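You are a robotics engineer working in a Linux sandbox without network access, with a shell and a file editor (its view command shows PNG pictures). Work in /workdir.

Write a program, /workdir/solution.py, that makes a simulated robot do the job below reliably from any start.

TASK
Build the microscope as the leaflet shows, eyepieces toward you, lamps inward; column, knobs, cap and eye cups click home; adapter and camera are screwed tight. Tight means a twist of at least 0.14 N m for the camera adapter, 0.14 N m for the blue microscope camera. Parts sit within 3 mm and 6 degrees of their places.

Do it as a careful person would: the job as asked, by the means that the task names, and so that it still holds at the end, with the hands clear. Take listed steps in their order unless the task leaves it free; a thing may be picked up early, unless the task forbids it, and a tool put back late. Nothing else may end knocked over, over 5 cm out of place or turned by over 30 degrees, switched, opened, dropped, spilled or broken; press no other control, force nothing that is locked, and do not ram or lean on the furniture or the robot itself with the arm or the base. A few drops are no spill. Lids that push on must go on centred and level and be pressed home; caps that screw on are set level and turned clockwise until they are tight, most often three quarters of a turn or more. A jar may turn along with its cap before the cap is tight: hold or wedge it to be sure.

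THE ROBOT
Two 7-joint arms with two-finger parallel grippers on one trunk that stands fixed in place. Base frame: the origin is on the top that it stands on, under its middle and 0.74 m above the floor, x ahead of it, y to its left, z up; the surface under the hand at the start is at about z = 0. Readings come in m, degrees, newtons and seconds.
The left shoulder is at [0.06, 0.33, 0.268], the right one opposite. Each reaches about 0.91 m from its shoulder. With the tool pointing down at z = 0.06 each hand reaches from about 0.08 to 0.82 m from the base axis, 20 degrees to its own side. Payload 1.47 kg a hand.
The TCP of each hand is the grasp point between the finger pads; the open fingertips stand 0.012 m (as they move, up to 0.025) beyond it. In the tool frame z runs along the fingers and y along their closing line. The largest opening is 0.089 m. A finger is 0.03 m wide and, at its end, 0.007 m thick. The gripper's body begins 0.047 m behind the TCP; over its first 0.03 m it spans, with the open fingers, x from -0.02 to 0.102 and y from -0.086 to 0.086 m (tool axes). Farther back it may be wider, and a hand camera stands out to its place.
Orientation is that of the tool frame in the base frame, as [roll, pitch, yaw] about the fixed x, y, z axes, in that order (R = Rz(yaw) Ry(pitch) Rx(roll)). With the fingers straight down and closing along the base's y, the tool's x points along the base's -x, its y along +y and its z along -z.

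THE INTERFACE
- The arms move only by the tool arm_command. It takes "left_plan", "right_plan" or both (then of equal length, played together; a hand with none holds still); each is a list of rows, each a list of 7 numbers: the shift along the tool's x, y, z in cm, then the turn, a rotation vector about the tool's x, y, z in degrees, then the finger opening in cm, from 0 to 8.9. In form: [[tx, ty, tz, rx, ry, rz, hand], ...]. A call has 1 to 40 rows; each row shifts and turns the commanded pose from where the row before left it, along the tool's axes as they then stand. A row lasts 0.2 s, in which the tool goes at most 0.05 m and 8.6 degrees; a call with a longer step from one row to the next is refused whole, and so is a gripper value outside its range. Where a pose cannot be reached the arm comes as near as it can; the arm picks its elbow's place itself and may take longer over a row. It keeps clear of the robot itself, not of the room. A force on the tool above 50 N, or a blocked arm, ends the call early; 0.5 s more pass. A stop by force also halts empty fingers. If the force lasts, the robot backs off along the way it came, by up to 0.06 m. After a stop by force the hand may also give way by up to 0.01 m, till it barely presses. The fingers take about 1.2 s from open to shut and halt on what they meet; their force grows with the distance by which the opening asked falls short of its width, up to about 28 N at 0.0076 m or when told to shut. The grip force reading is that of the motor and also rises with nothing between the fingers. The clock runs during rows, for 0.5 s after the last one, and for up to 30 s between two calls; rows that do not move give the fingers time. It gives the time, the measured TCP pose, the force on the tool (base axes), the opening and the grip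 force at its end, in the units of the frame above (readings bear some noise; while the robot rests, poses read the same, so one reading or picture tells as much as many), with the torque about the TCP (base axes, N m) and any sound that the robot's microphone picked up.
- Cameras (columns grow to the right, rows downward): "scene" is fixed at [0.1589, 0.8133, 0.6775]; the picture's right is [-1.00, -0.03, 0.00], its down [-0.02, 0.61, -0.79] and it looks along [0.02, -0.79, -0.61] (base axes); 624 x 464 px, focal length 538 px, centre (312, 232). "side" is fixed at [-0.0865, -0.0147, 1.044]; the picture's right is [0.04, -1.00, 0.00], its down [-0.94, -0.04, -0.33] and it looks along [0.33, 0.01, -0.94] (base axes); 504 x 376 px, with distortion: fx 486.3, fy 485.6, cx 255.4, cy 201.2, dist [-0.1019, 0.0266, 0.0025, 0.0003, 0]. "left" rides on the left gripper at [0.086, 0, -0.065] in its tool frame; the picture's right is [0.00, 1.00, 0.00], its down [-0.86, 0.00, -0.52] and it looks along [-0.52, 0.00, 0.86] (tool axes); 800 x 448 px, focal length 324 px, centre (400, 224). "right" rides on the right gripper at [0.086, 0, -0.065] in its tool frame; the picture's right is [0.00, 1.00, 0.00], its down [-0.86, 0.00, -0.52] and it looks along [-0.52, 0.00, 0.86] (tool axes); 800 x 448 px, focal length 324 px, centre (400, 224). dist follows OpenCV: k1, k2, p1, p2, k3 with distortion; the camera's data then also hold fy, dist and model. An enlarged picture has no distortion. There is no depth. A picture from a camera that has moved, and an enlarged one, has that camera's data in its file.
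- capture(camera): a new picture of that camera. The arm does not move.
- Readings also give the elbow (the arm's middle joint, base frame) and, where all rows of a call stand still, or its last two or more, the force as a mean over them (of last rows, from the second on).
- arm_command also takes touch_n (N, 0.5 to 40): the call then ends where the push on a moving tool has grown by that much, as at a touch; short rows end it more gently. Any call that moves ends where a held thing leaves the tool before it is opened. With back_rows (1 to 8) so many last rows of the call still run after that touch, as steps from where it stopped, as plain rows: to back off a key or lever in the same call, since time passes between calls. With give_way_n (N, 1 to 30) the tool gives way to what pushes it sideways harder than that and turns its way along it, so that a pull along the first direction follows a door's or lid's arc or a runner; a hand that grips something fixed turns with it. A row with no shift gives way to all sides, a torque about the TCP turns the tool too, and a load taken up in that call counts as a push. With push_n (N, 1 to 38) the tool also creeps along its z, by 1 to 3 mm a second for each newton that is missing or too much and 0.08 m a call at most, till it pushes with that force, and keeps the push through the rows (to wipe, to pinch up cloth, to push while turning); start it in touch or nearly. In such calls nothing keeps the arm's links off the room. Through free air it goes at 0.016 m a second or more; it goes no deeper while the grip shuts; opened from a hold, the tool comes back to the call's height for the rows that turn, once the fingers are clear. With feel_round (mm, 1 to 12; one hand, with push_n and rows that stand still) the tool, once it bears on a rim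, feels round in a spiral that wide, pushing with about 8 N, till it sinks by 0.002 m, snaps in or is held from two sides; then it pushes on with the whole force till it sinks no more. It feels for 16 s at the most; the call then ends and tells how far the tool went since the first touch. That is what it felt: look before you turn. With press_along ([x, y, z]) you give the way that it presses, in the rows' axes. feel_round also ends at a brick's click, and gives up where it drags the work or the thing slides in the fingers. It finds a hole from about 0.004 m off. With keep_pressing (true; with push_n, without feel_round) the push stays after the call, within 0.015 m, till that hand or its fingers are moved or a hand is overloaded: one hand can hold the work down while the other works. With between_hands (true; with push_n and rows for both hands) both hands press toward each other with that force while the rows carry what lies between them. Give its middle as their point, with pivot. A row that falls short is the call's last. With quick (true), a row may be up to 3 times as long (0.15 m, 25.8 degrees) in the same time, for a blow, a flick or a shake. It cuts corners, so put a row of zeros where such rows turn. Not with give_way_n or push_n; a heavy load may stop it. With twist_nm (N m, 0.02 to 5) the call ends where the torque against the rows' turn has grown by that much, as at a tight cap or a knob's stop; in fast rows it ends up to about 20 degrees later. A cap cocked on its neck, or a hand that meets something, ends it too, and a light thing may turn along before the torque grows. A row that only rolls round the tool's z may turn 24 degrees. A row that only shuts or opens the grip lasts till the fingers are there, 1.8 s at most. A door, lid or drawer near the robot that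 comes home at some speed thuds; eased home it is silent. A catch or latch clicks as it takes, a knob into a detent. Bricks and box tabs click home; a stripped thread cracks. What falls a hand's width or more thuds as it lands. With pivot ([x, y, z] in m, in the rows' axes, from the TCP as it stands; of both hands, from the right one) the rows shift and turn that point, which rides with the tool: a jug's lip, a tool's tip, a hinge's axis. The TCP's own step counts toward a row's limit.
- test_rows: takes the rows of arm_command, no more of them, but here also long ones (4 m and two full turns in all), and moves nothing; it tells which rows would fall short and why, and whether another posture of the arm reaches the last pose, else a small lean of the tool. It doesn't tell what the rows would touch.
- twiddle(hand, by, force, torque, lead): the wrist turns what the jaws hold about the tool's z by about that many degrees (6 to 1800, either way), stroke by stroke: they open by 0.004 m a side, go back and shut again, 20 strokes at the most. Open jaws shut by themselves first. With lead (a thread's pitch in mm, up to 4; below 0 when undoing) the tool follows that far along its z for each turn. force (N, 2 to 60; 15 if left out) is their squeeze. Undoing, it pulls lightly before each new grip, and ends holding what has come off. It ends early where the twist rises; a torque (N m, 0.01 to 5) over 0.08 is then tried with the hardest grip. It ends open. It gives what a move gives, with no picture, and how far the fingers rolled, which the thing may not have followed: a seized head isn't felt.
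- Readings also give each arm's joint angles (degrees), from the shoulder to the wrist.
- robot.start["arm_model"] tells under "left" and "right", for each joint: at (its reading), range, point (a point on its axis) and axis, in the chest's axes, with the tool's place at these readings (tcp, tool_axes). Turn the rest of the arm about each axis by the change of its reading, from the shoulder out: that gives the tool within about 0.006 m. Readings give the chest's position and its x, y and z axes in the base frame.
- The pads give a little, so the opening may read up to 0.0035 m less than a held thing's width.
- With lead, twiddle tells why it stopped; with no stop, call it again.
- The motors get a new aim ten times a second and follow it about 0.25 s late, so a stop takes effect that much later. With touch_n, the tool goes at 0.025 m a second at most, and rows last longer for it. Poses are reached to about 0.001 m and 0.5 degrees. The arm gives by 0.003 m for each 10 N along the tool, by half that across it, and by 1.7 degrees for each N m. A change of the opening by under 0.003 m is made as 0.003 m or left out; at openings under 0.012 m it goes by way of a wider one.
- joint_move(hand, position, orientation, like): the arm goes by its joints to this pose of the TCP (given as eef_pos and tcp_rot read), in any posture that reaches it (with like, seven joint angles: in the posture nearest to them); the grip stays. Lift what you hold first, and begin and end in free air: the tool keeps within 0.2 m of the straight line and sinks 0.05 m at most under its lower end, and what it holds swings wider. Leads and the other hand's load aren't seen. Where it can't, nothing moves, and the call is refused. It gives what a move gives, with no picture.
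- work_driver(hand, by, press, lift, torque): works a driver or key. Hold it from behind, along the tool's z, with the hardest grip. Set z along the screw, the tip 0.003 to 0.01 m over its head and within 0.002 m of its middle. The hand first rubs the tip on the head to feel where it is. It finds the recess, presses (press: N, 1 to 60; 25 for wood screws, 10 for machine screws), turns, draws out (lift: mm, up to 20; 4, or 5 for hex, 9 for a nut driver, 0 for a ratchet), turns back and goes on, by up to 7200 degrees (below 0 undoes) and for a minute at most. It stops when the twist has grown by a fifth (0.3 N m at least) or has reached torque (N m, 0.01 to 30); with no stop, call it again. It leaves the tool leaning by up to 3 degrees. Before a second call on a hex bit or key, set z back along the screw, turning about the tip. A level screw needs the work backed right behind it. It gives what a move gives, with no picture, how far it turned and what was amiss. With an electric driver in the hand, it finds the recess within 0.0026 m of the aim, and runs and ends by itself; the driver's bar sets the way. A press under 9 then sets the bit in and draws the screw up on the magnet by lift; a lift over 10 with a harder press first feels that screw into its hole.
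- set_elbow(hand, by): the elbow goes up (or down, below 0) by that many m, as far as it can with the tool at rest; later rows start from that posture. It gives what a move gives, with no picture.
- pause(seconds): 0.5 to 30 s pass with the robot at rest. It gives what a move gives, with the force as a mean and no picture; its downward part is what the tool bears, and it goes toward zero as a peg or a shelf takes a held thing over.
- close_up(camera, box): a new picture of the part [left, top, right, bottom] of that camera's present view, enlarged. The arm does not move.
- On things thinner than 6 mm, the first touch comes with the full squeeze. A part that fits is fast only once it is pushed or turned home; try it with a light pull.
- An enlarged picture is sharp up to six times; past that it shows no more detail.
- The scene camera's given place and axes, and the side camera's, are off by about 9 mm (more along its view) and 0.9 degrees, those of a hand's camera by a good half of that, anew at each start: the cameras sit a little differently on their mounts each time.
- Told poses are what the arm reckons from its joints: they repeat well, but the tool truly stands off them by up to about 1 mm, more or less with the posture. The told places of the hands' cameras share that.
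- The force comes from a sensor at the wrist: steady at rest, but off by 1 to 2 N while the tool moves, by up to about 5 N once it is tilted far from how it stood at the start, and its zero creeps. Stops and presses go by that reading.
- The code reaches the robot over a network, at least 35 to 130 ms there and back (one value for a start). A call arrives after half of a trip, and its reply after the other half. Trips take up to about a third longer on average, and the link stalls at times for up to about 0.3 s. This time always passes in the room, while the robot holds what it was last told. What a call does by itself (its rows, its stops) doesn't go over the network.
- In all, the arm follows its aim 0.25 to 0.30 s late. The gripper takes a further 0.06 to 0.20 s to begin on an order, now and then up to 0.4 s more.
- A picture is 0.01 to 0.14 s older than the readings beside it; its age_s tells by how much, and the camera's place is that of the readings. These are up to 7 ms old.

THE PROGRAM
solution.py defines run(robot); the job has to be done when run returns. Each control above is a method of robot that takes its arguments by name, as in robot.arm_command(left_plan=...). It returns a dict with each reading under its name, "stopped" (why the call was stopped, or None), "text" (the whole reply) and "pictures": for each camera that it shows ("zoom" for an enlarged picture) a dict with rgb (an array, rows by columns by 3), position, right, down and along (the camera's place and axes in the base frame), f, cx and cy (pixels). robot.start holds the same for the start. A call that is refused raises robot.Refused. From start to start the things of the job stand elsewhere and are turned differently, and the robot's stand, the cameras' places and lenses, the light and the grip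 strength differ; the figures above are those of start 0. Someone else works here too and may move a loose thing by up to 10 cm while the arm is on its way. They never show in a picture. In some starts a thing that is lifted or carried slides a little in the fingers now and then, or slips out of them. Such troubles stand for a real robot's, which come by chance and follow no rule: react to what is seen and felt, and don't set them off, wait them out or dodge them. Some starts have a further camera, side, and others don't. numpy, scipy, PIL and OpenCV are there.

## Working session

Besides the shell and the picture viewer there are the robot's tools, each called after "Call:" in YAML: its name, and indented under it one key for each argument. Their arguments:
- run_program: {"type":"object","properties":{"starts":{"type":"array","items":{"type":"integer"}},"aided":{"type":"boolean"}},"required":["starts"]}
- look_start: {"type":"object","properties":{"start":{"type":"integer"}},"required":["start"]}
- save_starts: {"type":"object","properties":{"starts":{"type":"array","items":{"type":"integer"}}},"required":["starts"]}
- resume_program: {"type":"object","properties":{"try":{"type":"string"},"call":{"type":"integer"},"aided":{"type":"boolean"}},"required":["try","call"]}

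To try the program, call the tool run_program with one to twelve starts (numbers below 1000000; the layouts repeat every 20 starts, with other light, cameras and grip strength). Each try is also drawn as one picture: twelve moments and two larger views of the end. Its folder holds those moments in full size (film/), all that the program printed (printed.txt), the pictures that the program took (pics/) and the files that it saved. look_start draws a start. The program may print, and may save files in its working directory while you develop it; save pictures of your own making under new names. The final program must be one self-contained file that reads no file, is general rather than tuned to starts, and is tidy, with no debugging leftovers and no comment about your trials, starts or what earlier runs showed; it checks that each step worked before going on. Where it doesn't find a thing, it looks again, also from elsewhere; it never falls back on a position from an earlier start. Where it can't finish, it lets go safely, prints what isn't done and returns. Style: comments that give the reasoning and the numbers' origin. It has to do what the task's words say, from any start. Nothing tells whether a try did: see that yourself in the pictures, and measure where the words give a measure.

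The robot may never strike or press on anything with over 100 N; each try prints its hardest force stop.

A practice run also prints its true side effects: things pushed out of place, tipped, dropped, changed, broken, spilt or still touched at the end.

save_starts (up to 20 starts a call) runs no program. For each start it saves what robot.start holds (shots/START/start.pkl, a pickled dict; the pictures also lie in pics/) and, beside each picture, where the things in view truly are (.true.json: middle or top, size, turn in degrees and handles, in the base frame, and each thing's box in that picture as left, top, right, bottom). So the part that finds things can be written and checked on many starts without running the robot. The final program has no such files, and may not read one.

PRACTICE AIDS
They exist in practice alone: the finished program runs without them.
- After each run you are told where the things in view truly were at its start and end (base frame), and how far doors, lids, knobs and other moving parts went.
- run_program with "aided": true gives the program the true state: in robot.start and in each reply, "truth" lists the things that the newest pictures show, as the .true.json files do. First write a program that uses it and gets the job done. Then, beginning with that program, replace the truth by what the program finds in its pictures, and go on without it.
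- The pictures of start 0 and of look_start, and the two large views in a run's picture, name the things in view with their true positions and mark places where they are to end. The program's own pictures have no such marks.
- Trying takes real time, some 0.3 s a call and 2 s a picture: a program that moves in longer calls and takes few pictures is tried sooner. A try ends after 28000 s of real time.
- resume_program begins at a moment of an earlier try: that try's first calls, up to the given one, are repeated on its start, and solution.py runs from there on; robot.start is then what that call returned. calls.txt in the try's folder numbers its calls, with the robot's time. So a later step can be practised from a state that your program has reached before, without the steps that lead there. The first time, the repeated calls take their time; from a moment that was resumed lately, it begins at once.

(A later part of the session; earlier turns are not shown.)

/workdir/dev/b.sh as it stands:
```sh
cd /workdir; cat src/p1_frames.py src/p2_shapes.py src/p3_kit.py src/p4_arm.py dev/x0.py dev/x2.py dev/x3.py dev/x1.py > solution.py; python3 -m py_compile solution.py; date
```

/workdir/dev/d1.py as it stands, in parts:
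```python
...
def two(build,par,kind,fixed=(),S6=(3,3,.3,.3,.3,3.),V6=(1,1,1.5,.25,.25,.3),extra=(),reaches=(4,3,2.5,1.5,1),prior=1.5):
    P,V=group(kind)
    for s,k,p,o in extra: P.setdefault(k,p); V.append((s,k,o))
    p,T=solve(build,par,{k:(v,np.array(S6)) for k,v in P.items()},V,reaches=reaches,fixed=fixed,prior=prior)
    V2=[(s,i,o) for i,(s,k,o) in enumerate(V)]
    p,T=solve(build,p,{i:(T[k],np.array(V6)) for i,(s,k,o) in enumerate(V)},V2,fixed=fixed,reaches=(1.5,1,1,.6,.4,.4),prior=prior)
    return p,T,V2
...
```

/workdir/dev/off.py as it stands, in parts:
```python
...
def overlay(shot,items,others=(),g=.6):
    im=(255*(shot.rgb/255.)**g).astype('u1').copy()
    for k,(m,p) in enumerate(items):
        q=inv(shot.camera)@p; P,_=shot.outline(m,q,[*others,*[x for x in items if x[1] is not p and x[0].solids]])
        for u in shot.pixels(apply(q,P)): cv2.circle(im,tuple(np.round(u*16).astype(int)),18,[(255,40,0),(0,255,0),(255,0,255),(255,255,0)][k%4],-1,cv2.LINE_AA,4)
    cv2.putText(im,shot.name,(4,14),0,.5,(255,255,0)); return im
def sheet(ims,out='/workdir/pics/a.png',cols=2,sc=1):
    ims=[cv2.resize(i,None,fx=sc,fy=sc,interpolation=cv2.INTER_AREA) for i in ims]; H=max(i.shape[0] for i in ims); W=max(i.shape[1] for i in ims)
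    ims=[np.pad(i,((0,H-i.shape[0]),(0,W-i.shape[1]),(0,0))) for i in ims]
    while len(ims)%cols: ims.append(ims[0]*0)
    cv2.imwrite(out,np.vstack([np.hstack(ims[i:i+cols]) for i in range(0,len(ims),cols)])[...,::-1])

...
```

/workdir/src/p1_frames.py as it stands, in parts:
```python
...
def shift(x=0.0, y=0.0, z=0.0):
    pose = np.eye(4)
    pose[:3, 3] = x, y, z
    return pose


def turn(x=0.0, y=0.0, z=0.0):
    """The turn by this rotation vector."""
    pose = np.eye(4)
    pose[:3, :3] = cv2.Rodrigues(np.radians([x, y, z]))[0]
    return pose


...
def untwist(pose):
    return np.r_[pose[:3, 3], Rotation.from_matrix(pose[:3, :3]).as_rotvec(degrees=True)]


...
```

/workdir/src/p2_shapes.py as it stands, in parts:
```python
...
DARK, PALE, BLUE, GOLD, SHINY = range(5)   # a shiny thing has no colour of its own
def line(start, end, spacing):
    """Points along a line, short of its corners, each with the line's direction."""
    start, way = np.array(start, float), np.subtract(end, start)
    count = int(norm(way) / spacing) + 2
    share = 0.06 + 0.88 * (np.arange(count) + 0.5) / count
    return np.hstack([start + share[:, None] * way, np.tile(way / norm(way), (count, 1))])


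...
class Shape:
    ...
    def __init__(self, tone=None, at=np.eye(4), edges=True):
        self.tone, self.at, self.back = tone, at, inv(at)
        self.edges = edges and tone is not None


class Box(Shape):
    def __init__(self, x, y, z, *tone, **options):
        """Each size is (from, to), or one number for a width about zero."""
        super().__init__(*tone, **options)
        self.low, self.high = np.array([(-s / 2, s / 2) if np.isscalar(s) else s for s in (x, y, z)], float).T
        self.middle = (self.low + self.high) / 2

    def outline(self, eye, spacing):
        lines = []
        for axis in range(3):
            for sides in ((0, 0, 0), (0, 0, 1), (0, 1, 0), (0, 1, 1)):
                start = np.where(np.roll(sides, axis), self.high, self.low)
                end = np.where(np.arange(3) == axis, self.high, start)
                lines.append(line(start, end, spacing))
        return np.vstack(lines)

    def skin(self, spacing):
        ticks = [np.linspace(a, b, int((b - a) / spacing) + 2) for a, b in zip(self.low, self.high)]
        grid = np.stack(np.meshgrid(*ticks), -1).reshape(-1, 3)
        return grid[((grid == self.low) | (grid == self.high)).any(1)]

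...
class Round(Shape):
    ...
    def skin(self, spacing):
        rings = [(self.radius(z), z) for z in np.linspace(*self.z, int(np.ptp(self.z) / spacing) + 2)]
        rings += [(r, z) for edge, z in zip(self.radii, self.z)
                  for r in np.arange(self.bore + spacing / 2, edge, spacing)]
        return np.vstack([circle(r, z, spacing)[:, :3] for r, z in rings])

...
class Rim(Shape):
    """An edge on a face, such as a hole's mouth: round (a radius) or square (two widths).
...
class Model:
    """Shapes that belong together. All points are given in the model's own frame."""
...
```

View /workdir/pics/a.png

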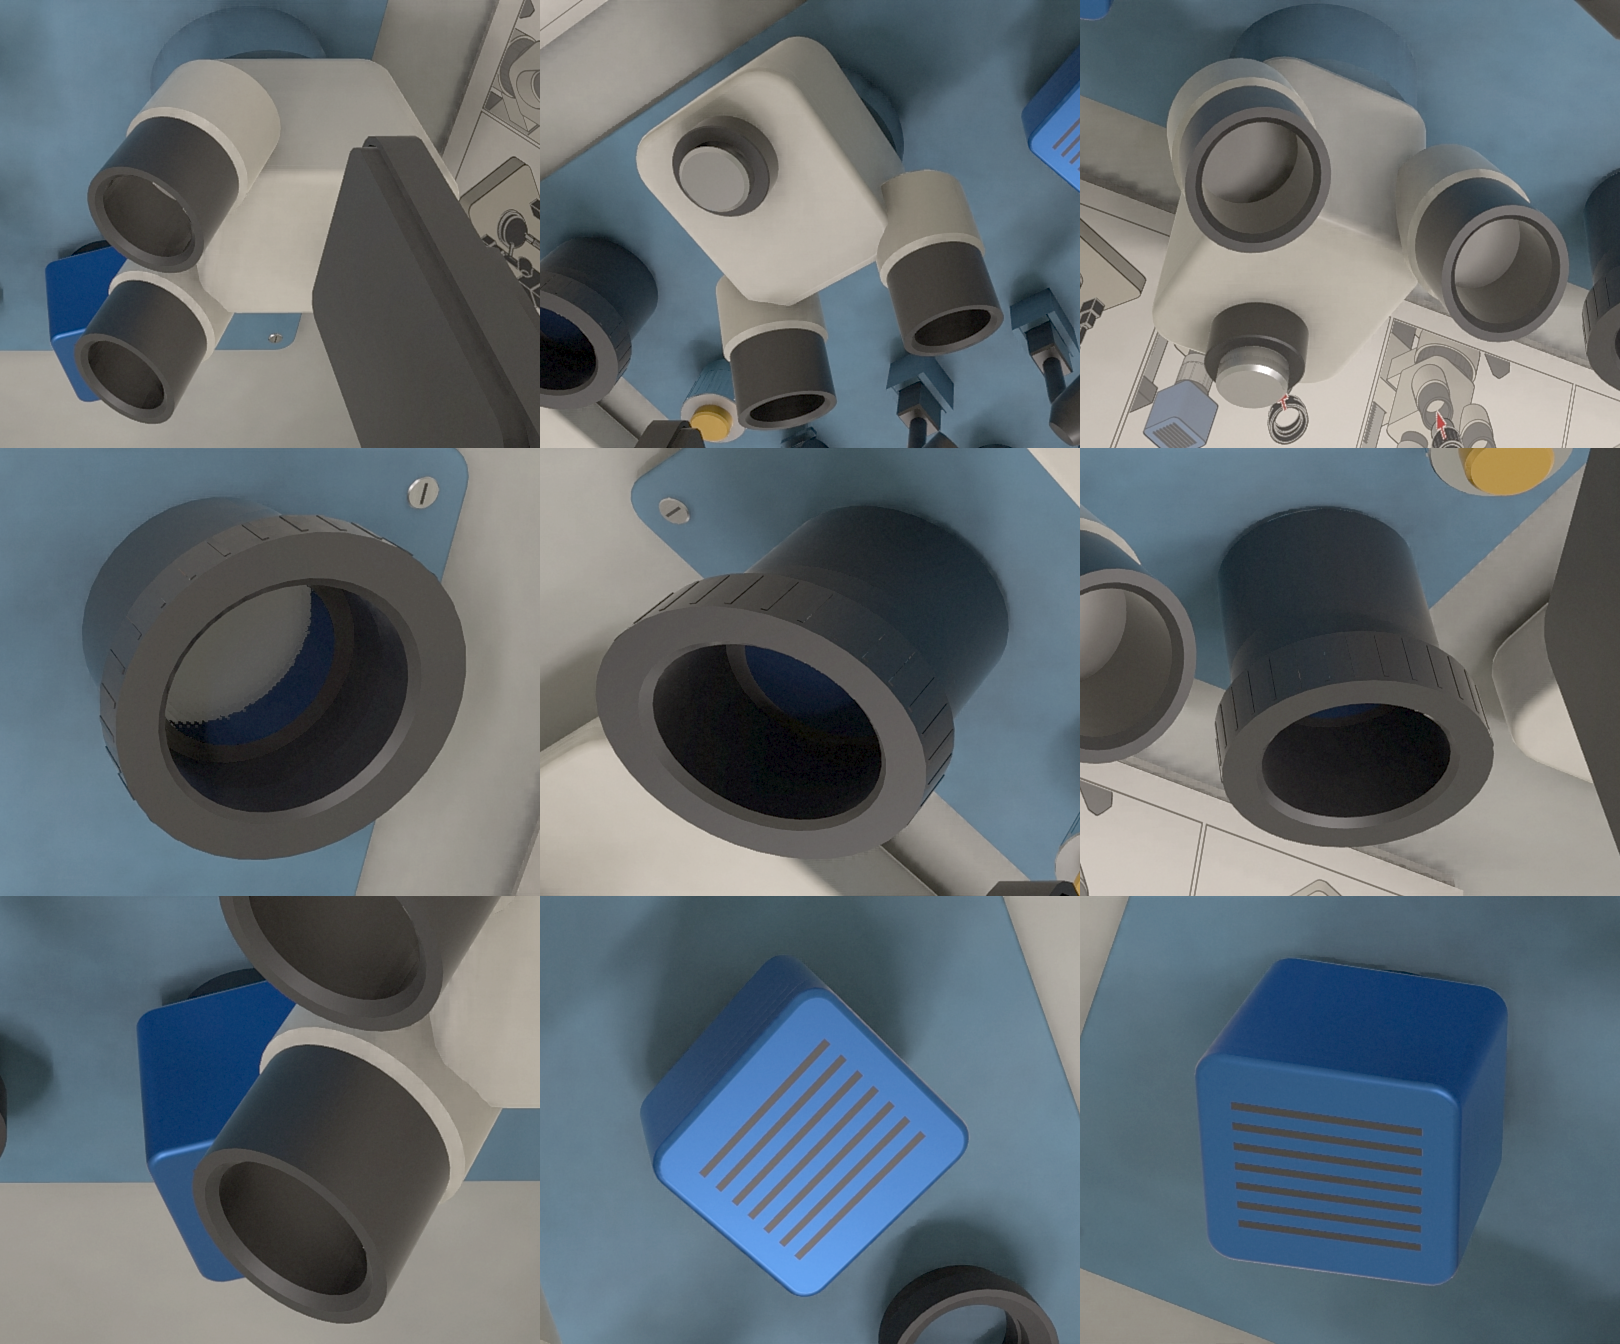

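View /workdir/pics/b.png

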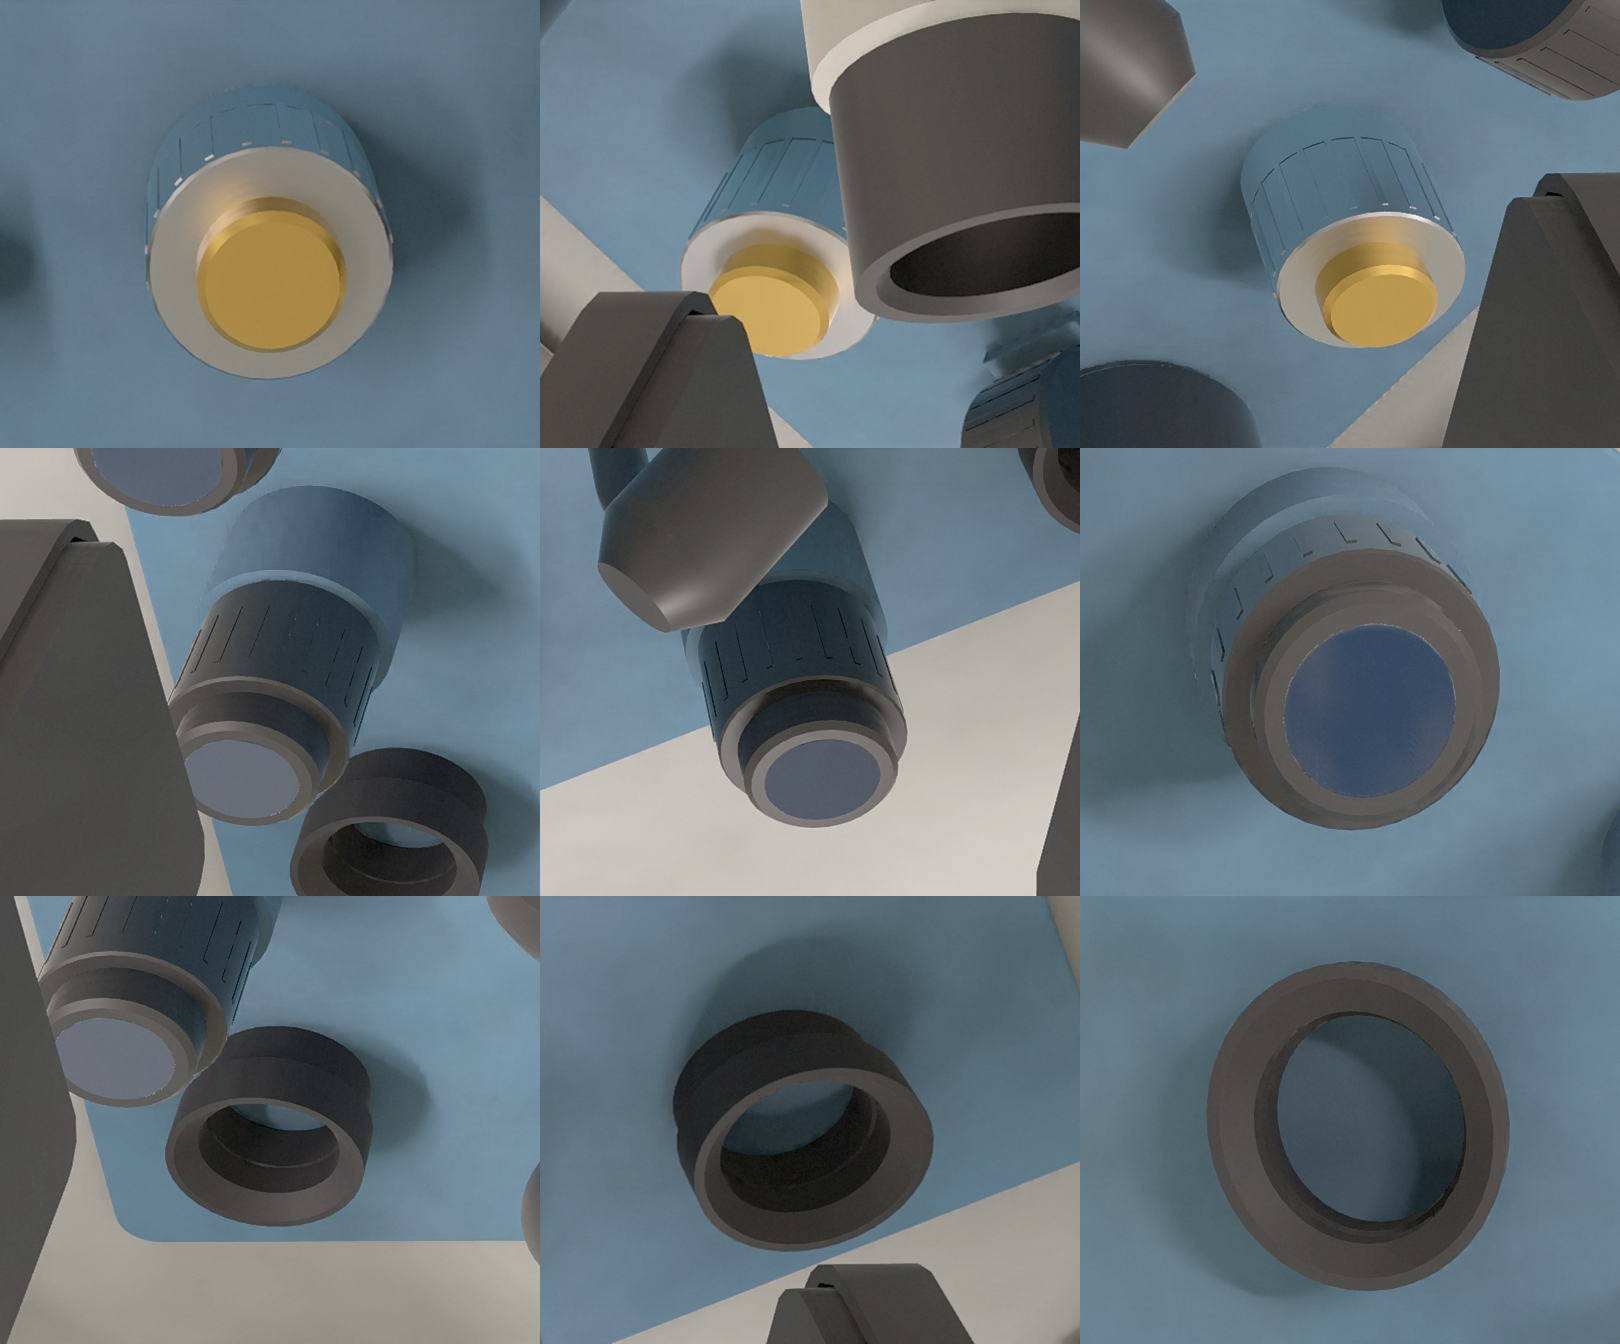

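```bash
cd /workdir; python3 - <<'E'
s=open('src/p2_shapes.py').read()
s=s.replace('''    def __init__(self, x, y, z, *tone, **options):
        """Each size is (from, to), or one number for a width about zero."""
        super().__init__(*tone, **options)
''','''    def __init__(self, x, y, z, *tone, corner=0.0, **options):
        """Each size is (from, to), or one number for a width about zero. Its upright edges may be rounded."""
        super().__init__(*tone, **options)
        self.corner = corner
''')
s=s.replace('''        for axis in range(3):
            for sides''','''        for axis in range(2 if self.corner else 3):
            cut = self.corner * np.eye(3)[axis]
            for sides''')
s=s.replace("lines.append(line(start, end, spacing))\n        return np.vstack(lines)\n\n    def skin(self, spacing):\n        ticks","lines.append(line(start + cut, end - cut, spacing))\n        return np.vstack(lines)\n\n    def skin(self, spacing):\n        ticks")
open('src/p2_shapes.py','w').write(s)
E
cat > dev/d3.py <<'E'
exec(open('/workdir/dev/d1.py').read().split("if __name__")[0])
ims=[]
def go(build,par,kind,fixed=(),pick=(0,2,4),**k):
    print(kind); p,T,V=two(build,par,kind,fixed=fixed,**k); print('  mean',np.mean([untwist(t) for t in T.values()],0),'sd',np.std([untwist(t) for t in T.values()],0))
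    for i in pick: s,k,o=V[i]; ims.append(overlay(s,[(build(p),T[k])],o)[:,130:670])
import builtins
_s=solve
def solve(*a,**k): return _s(*a,**k,quiet=True)
def head(p):
    PORT=shift(p['px'],0,p['pz']); TU=[shift(p['tx'],y*p['ty'],p['tz'])@turn(y=-p['ta']) for y in(1,-1)]
    return Model(Round(p['hr'],(-2,p['hz']),DARK),Box((p['x0'],p['x1']),p['w'],(p['z0'],p['z1']),PALE,corner=8),
      Round(p['pr'],(p['z1']-p['pz'],0),DARK,at=PORT),Round(p['sr'],(0,p['sh']),SHINY,at=PORT),Rim(p['sr2'],p['sh2'],at=PORT),
      *[x for at in TU for x in(Round(p['tr'],(-p['tl'],0),DARK,at=at),Rim(p['tb'],0,p['tc'],at),Round(p['ur'],(-p['ul'],-p['tl']),PALE,at=at))])
def obj(p): return Model(Round(p['r'],(0,p['h']),DARK),Round(p['R'],(p['h'],52),DARK),Rim(p['b'],52,p['c']))
def cam(p): return Model(Round(p['r'],(0,p['h']),SHINY),Box(p['w'],p['w2'],(p['h'],p['H']),BLUE,corner=6))
def ada(p): return Model(Round(p['R'],(0,p['h']),SHINY),Round(p['r'],(p['h'],p['H']),GOLD),Rim(p['r2'],p['H2']))
def eye(p): return Model(Round(p['hr'],(-1,p['hz']),DARK),Round(p['R'],(p['z0'],p['h']),DARK),Round(p['r'],(p['h'],p['H']),DARK),Rim(p['r2'],p['H2']),Rim(p['l'],p['H2']))
def cup(p): return Model(Round(p['r'],(0,p['h']),DARK),Round((p['r1'],p['R']),(p['h'],18),DARK),Rim(p['b'],18,p['c']))
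if 'a' in sys.argv:
  go(head,dict(hr=29.7,hz=20.6,x0=-26.2,x1=38.4,w=56,z0=23.3,z1=73.5,px=21,pz=84,pr=12.5,sr=8.8,sh=5,sr2=7.8,sh2=6,tx=-50.4,ty=30,tz=91.3,ta=35,tr=15.2,tl=23,tb=11.7,tc=1.5,ur=16.7,ul=48.6),'microscope head')
  go(obj,dict(r=24,h=42,R=29,b=20,c=1.5),'objective lens')
  go(cam,dict(r=15,h=8,w=42,w2=42,H=42),'microscope camera',pick=(1,2,4))
else:
  go(ada,dict(R=15,h=26,r=9,H=31,r2=8,H2=32),'camera adapter')
  go(eye,dict(hr=17,hz=21,R=15,z0=22,h=42,r=12,H=48,r2=11,H2=49,l=9),'eyepiece',S6=(3,3,.01,.3,.3,3))
  go(cup,dict(r=15.5,h=8,r1=16,R=18,b=13,c=6),'eye cup')
sheet(ims,cols=3,out='/workdir/pics/%s.png'%sys.argv[1])
E
python3 dev/d3.py a & python3 dev/d3.py b > /tmp/b.txt; wait; cat /tmp/b.txt
```

```text
microscope head
hr=29.98(0.07) hz=26.47(0.18) x0=-25.77(0.11) x1=40.10(0.10) w=55.45(0.08) z0=23.73(0.20) z1=72.80(0.16) px=21.62(0.12) pz=84.30(0.17) pr=12.70(0.03) sr=9.04(0.03) sh=5.06(0.09) sr2=9.08(0.04) sh2=5.07(0.09) tx=-50.15(0.12) ty=30.97(0.02) tz=91.69(0.17) ta=35.12(0.10) tr=15.39(0.01) tl=21.92(0.04) tb=11.78(0.02) tc=1.54(0.04) ur=15.36(0.02) ul=50.19(0.11)  met 0.71
hr=29.99(0.10) hz=26.45(0.22) x0=-25.81(0.14) x1=40.12(0.16) w=55.56(0.14) z0=23.72(0.23) z1=72.57(0.22) px=21.65(0.15) pz=84.25(0.22) pr=12.70(0.04) sr=9.06(0.04) sh=4.89(0.09) sr2=9.08(0.04) sh2=4.90(0.09) tx=-50.14(0.16) ty=30.97(0.06) tz=91.63(0.23) ta=35.17(0.10) tr=15.42(0.03) tl=21.92(0.06) tb=11.85(0.03) tc=1.58(0.04) ur=15.39(0.04) ul=50.14(0.17)  met 0.77
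  mean [ 390.09 -178.63    6.01   -0.01    0.2     0.03] sd [0.12 0.11 0.15 0.05 0.05 0.03]
objective lens
r=23.37(0.04) h=40.54(0.11) R=29.05(0.02) b=20.17(0.02) c=1.26(0.05)  met 0.72
r=23.54(0.07) h=40.04(0.09) R=28.95(0.05) b=20.17(0.04) c=1.45(0.04)  met 0.89
  mean [387.59 -52.23   4.05  -0.17   0.05   0.23] sd [0.13 0.24 0.43 0.08 0.07 0.  ]
microscope camera
r=15.50(0.24) h=8.95(0.27) w=41.34(0.07) w2=41.58(0.07) H=41.64(0.26)  met 0.85
r=15.81(0.42) h=8.78(0.46) w=41.51(0.13) w2=41.65(0.13) H=41.29(0.45)  met 0.97
  mean [ 351.63 -275.61    3.8    -0.2     0.01   19.83] sd [0.06 0.13 0.23 0.02 0.06 0.05]
camera adapter
R=14.77(0.02) h=26.58(0.16) r=8.96(0.03) H=31.60(0.17) r2=9.01(0.03) H2=31.61(0.17)  met 0.78
R=14.99(0.04) h=25.67(0.17) r=8.96(0.03) H=31.11(0.18) r2=8.99(0.04) H2=31.11(0.18)  met 0.90
  mean [314.62 -62.96   3.67   0.1   -0.24   0.14] sd [0.22 0.16 0.18 0.04 0.02 0.  ]
eyepiece
hr=16.98(0.03) hz=21.85(0.10) R=14.99(0.02) z0=20.63(0.13) h=41.48(0.06) r=11.98(0.03) H=47.70(0.05) r2=11.05(0.04) H2=48.77(0.04) l=8.98(0.04)  met 0.62
hr=16.96(0.05) hz=22.45(0.18) R=14.97(0.04) z0=20.63(1.50) h=41.69(0.17) r=11.95(0.04) H=48.05(0.17) r2=10.97(0.04) H2=49.12(0.17) l=8.96(0.04)  met 0.83
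  mean [ 198.21 -214.66    5.26   -0.12    0.06    0.04] sd [0.26 0.17 0.25 0.03 0.03 0.  ]
eye cup
r=15.78(0.07) h=3.65(0.19) r1=17.62(0.06) R=18.06(0.03) b=12.90(0.03) c=3.27(0.08)  met 0.63
r=15.90(0.09) h=2.55(0.20) r1=17.82(0.08) R=18.01(0.04) b=12.93(0.04) c=3.45(0.07)  met 0.86
  mean [ 204.32 -280.54    4.02    0.17   -0.34    0.09] sd [0.2  0.11 0.31 0.03 0.04 0.  ]
```

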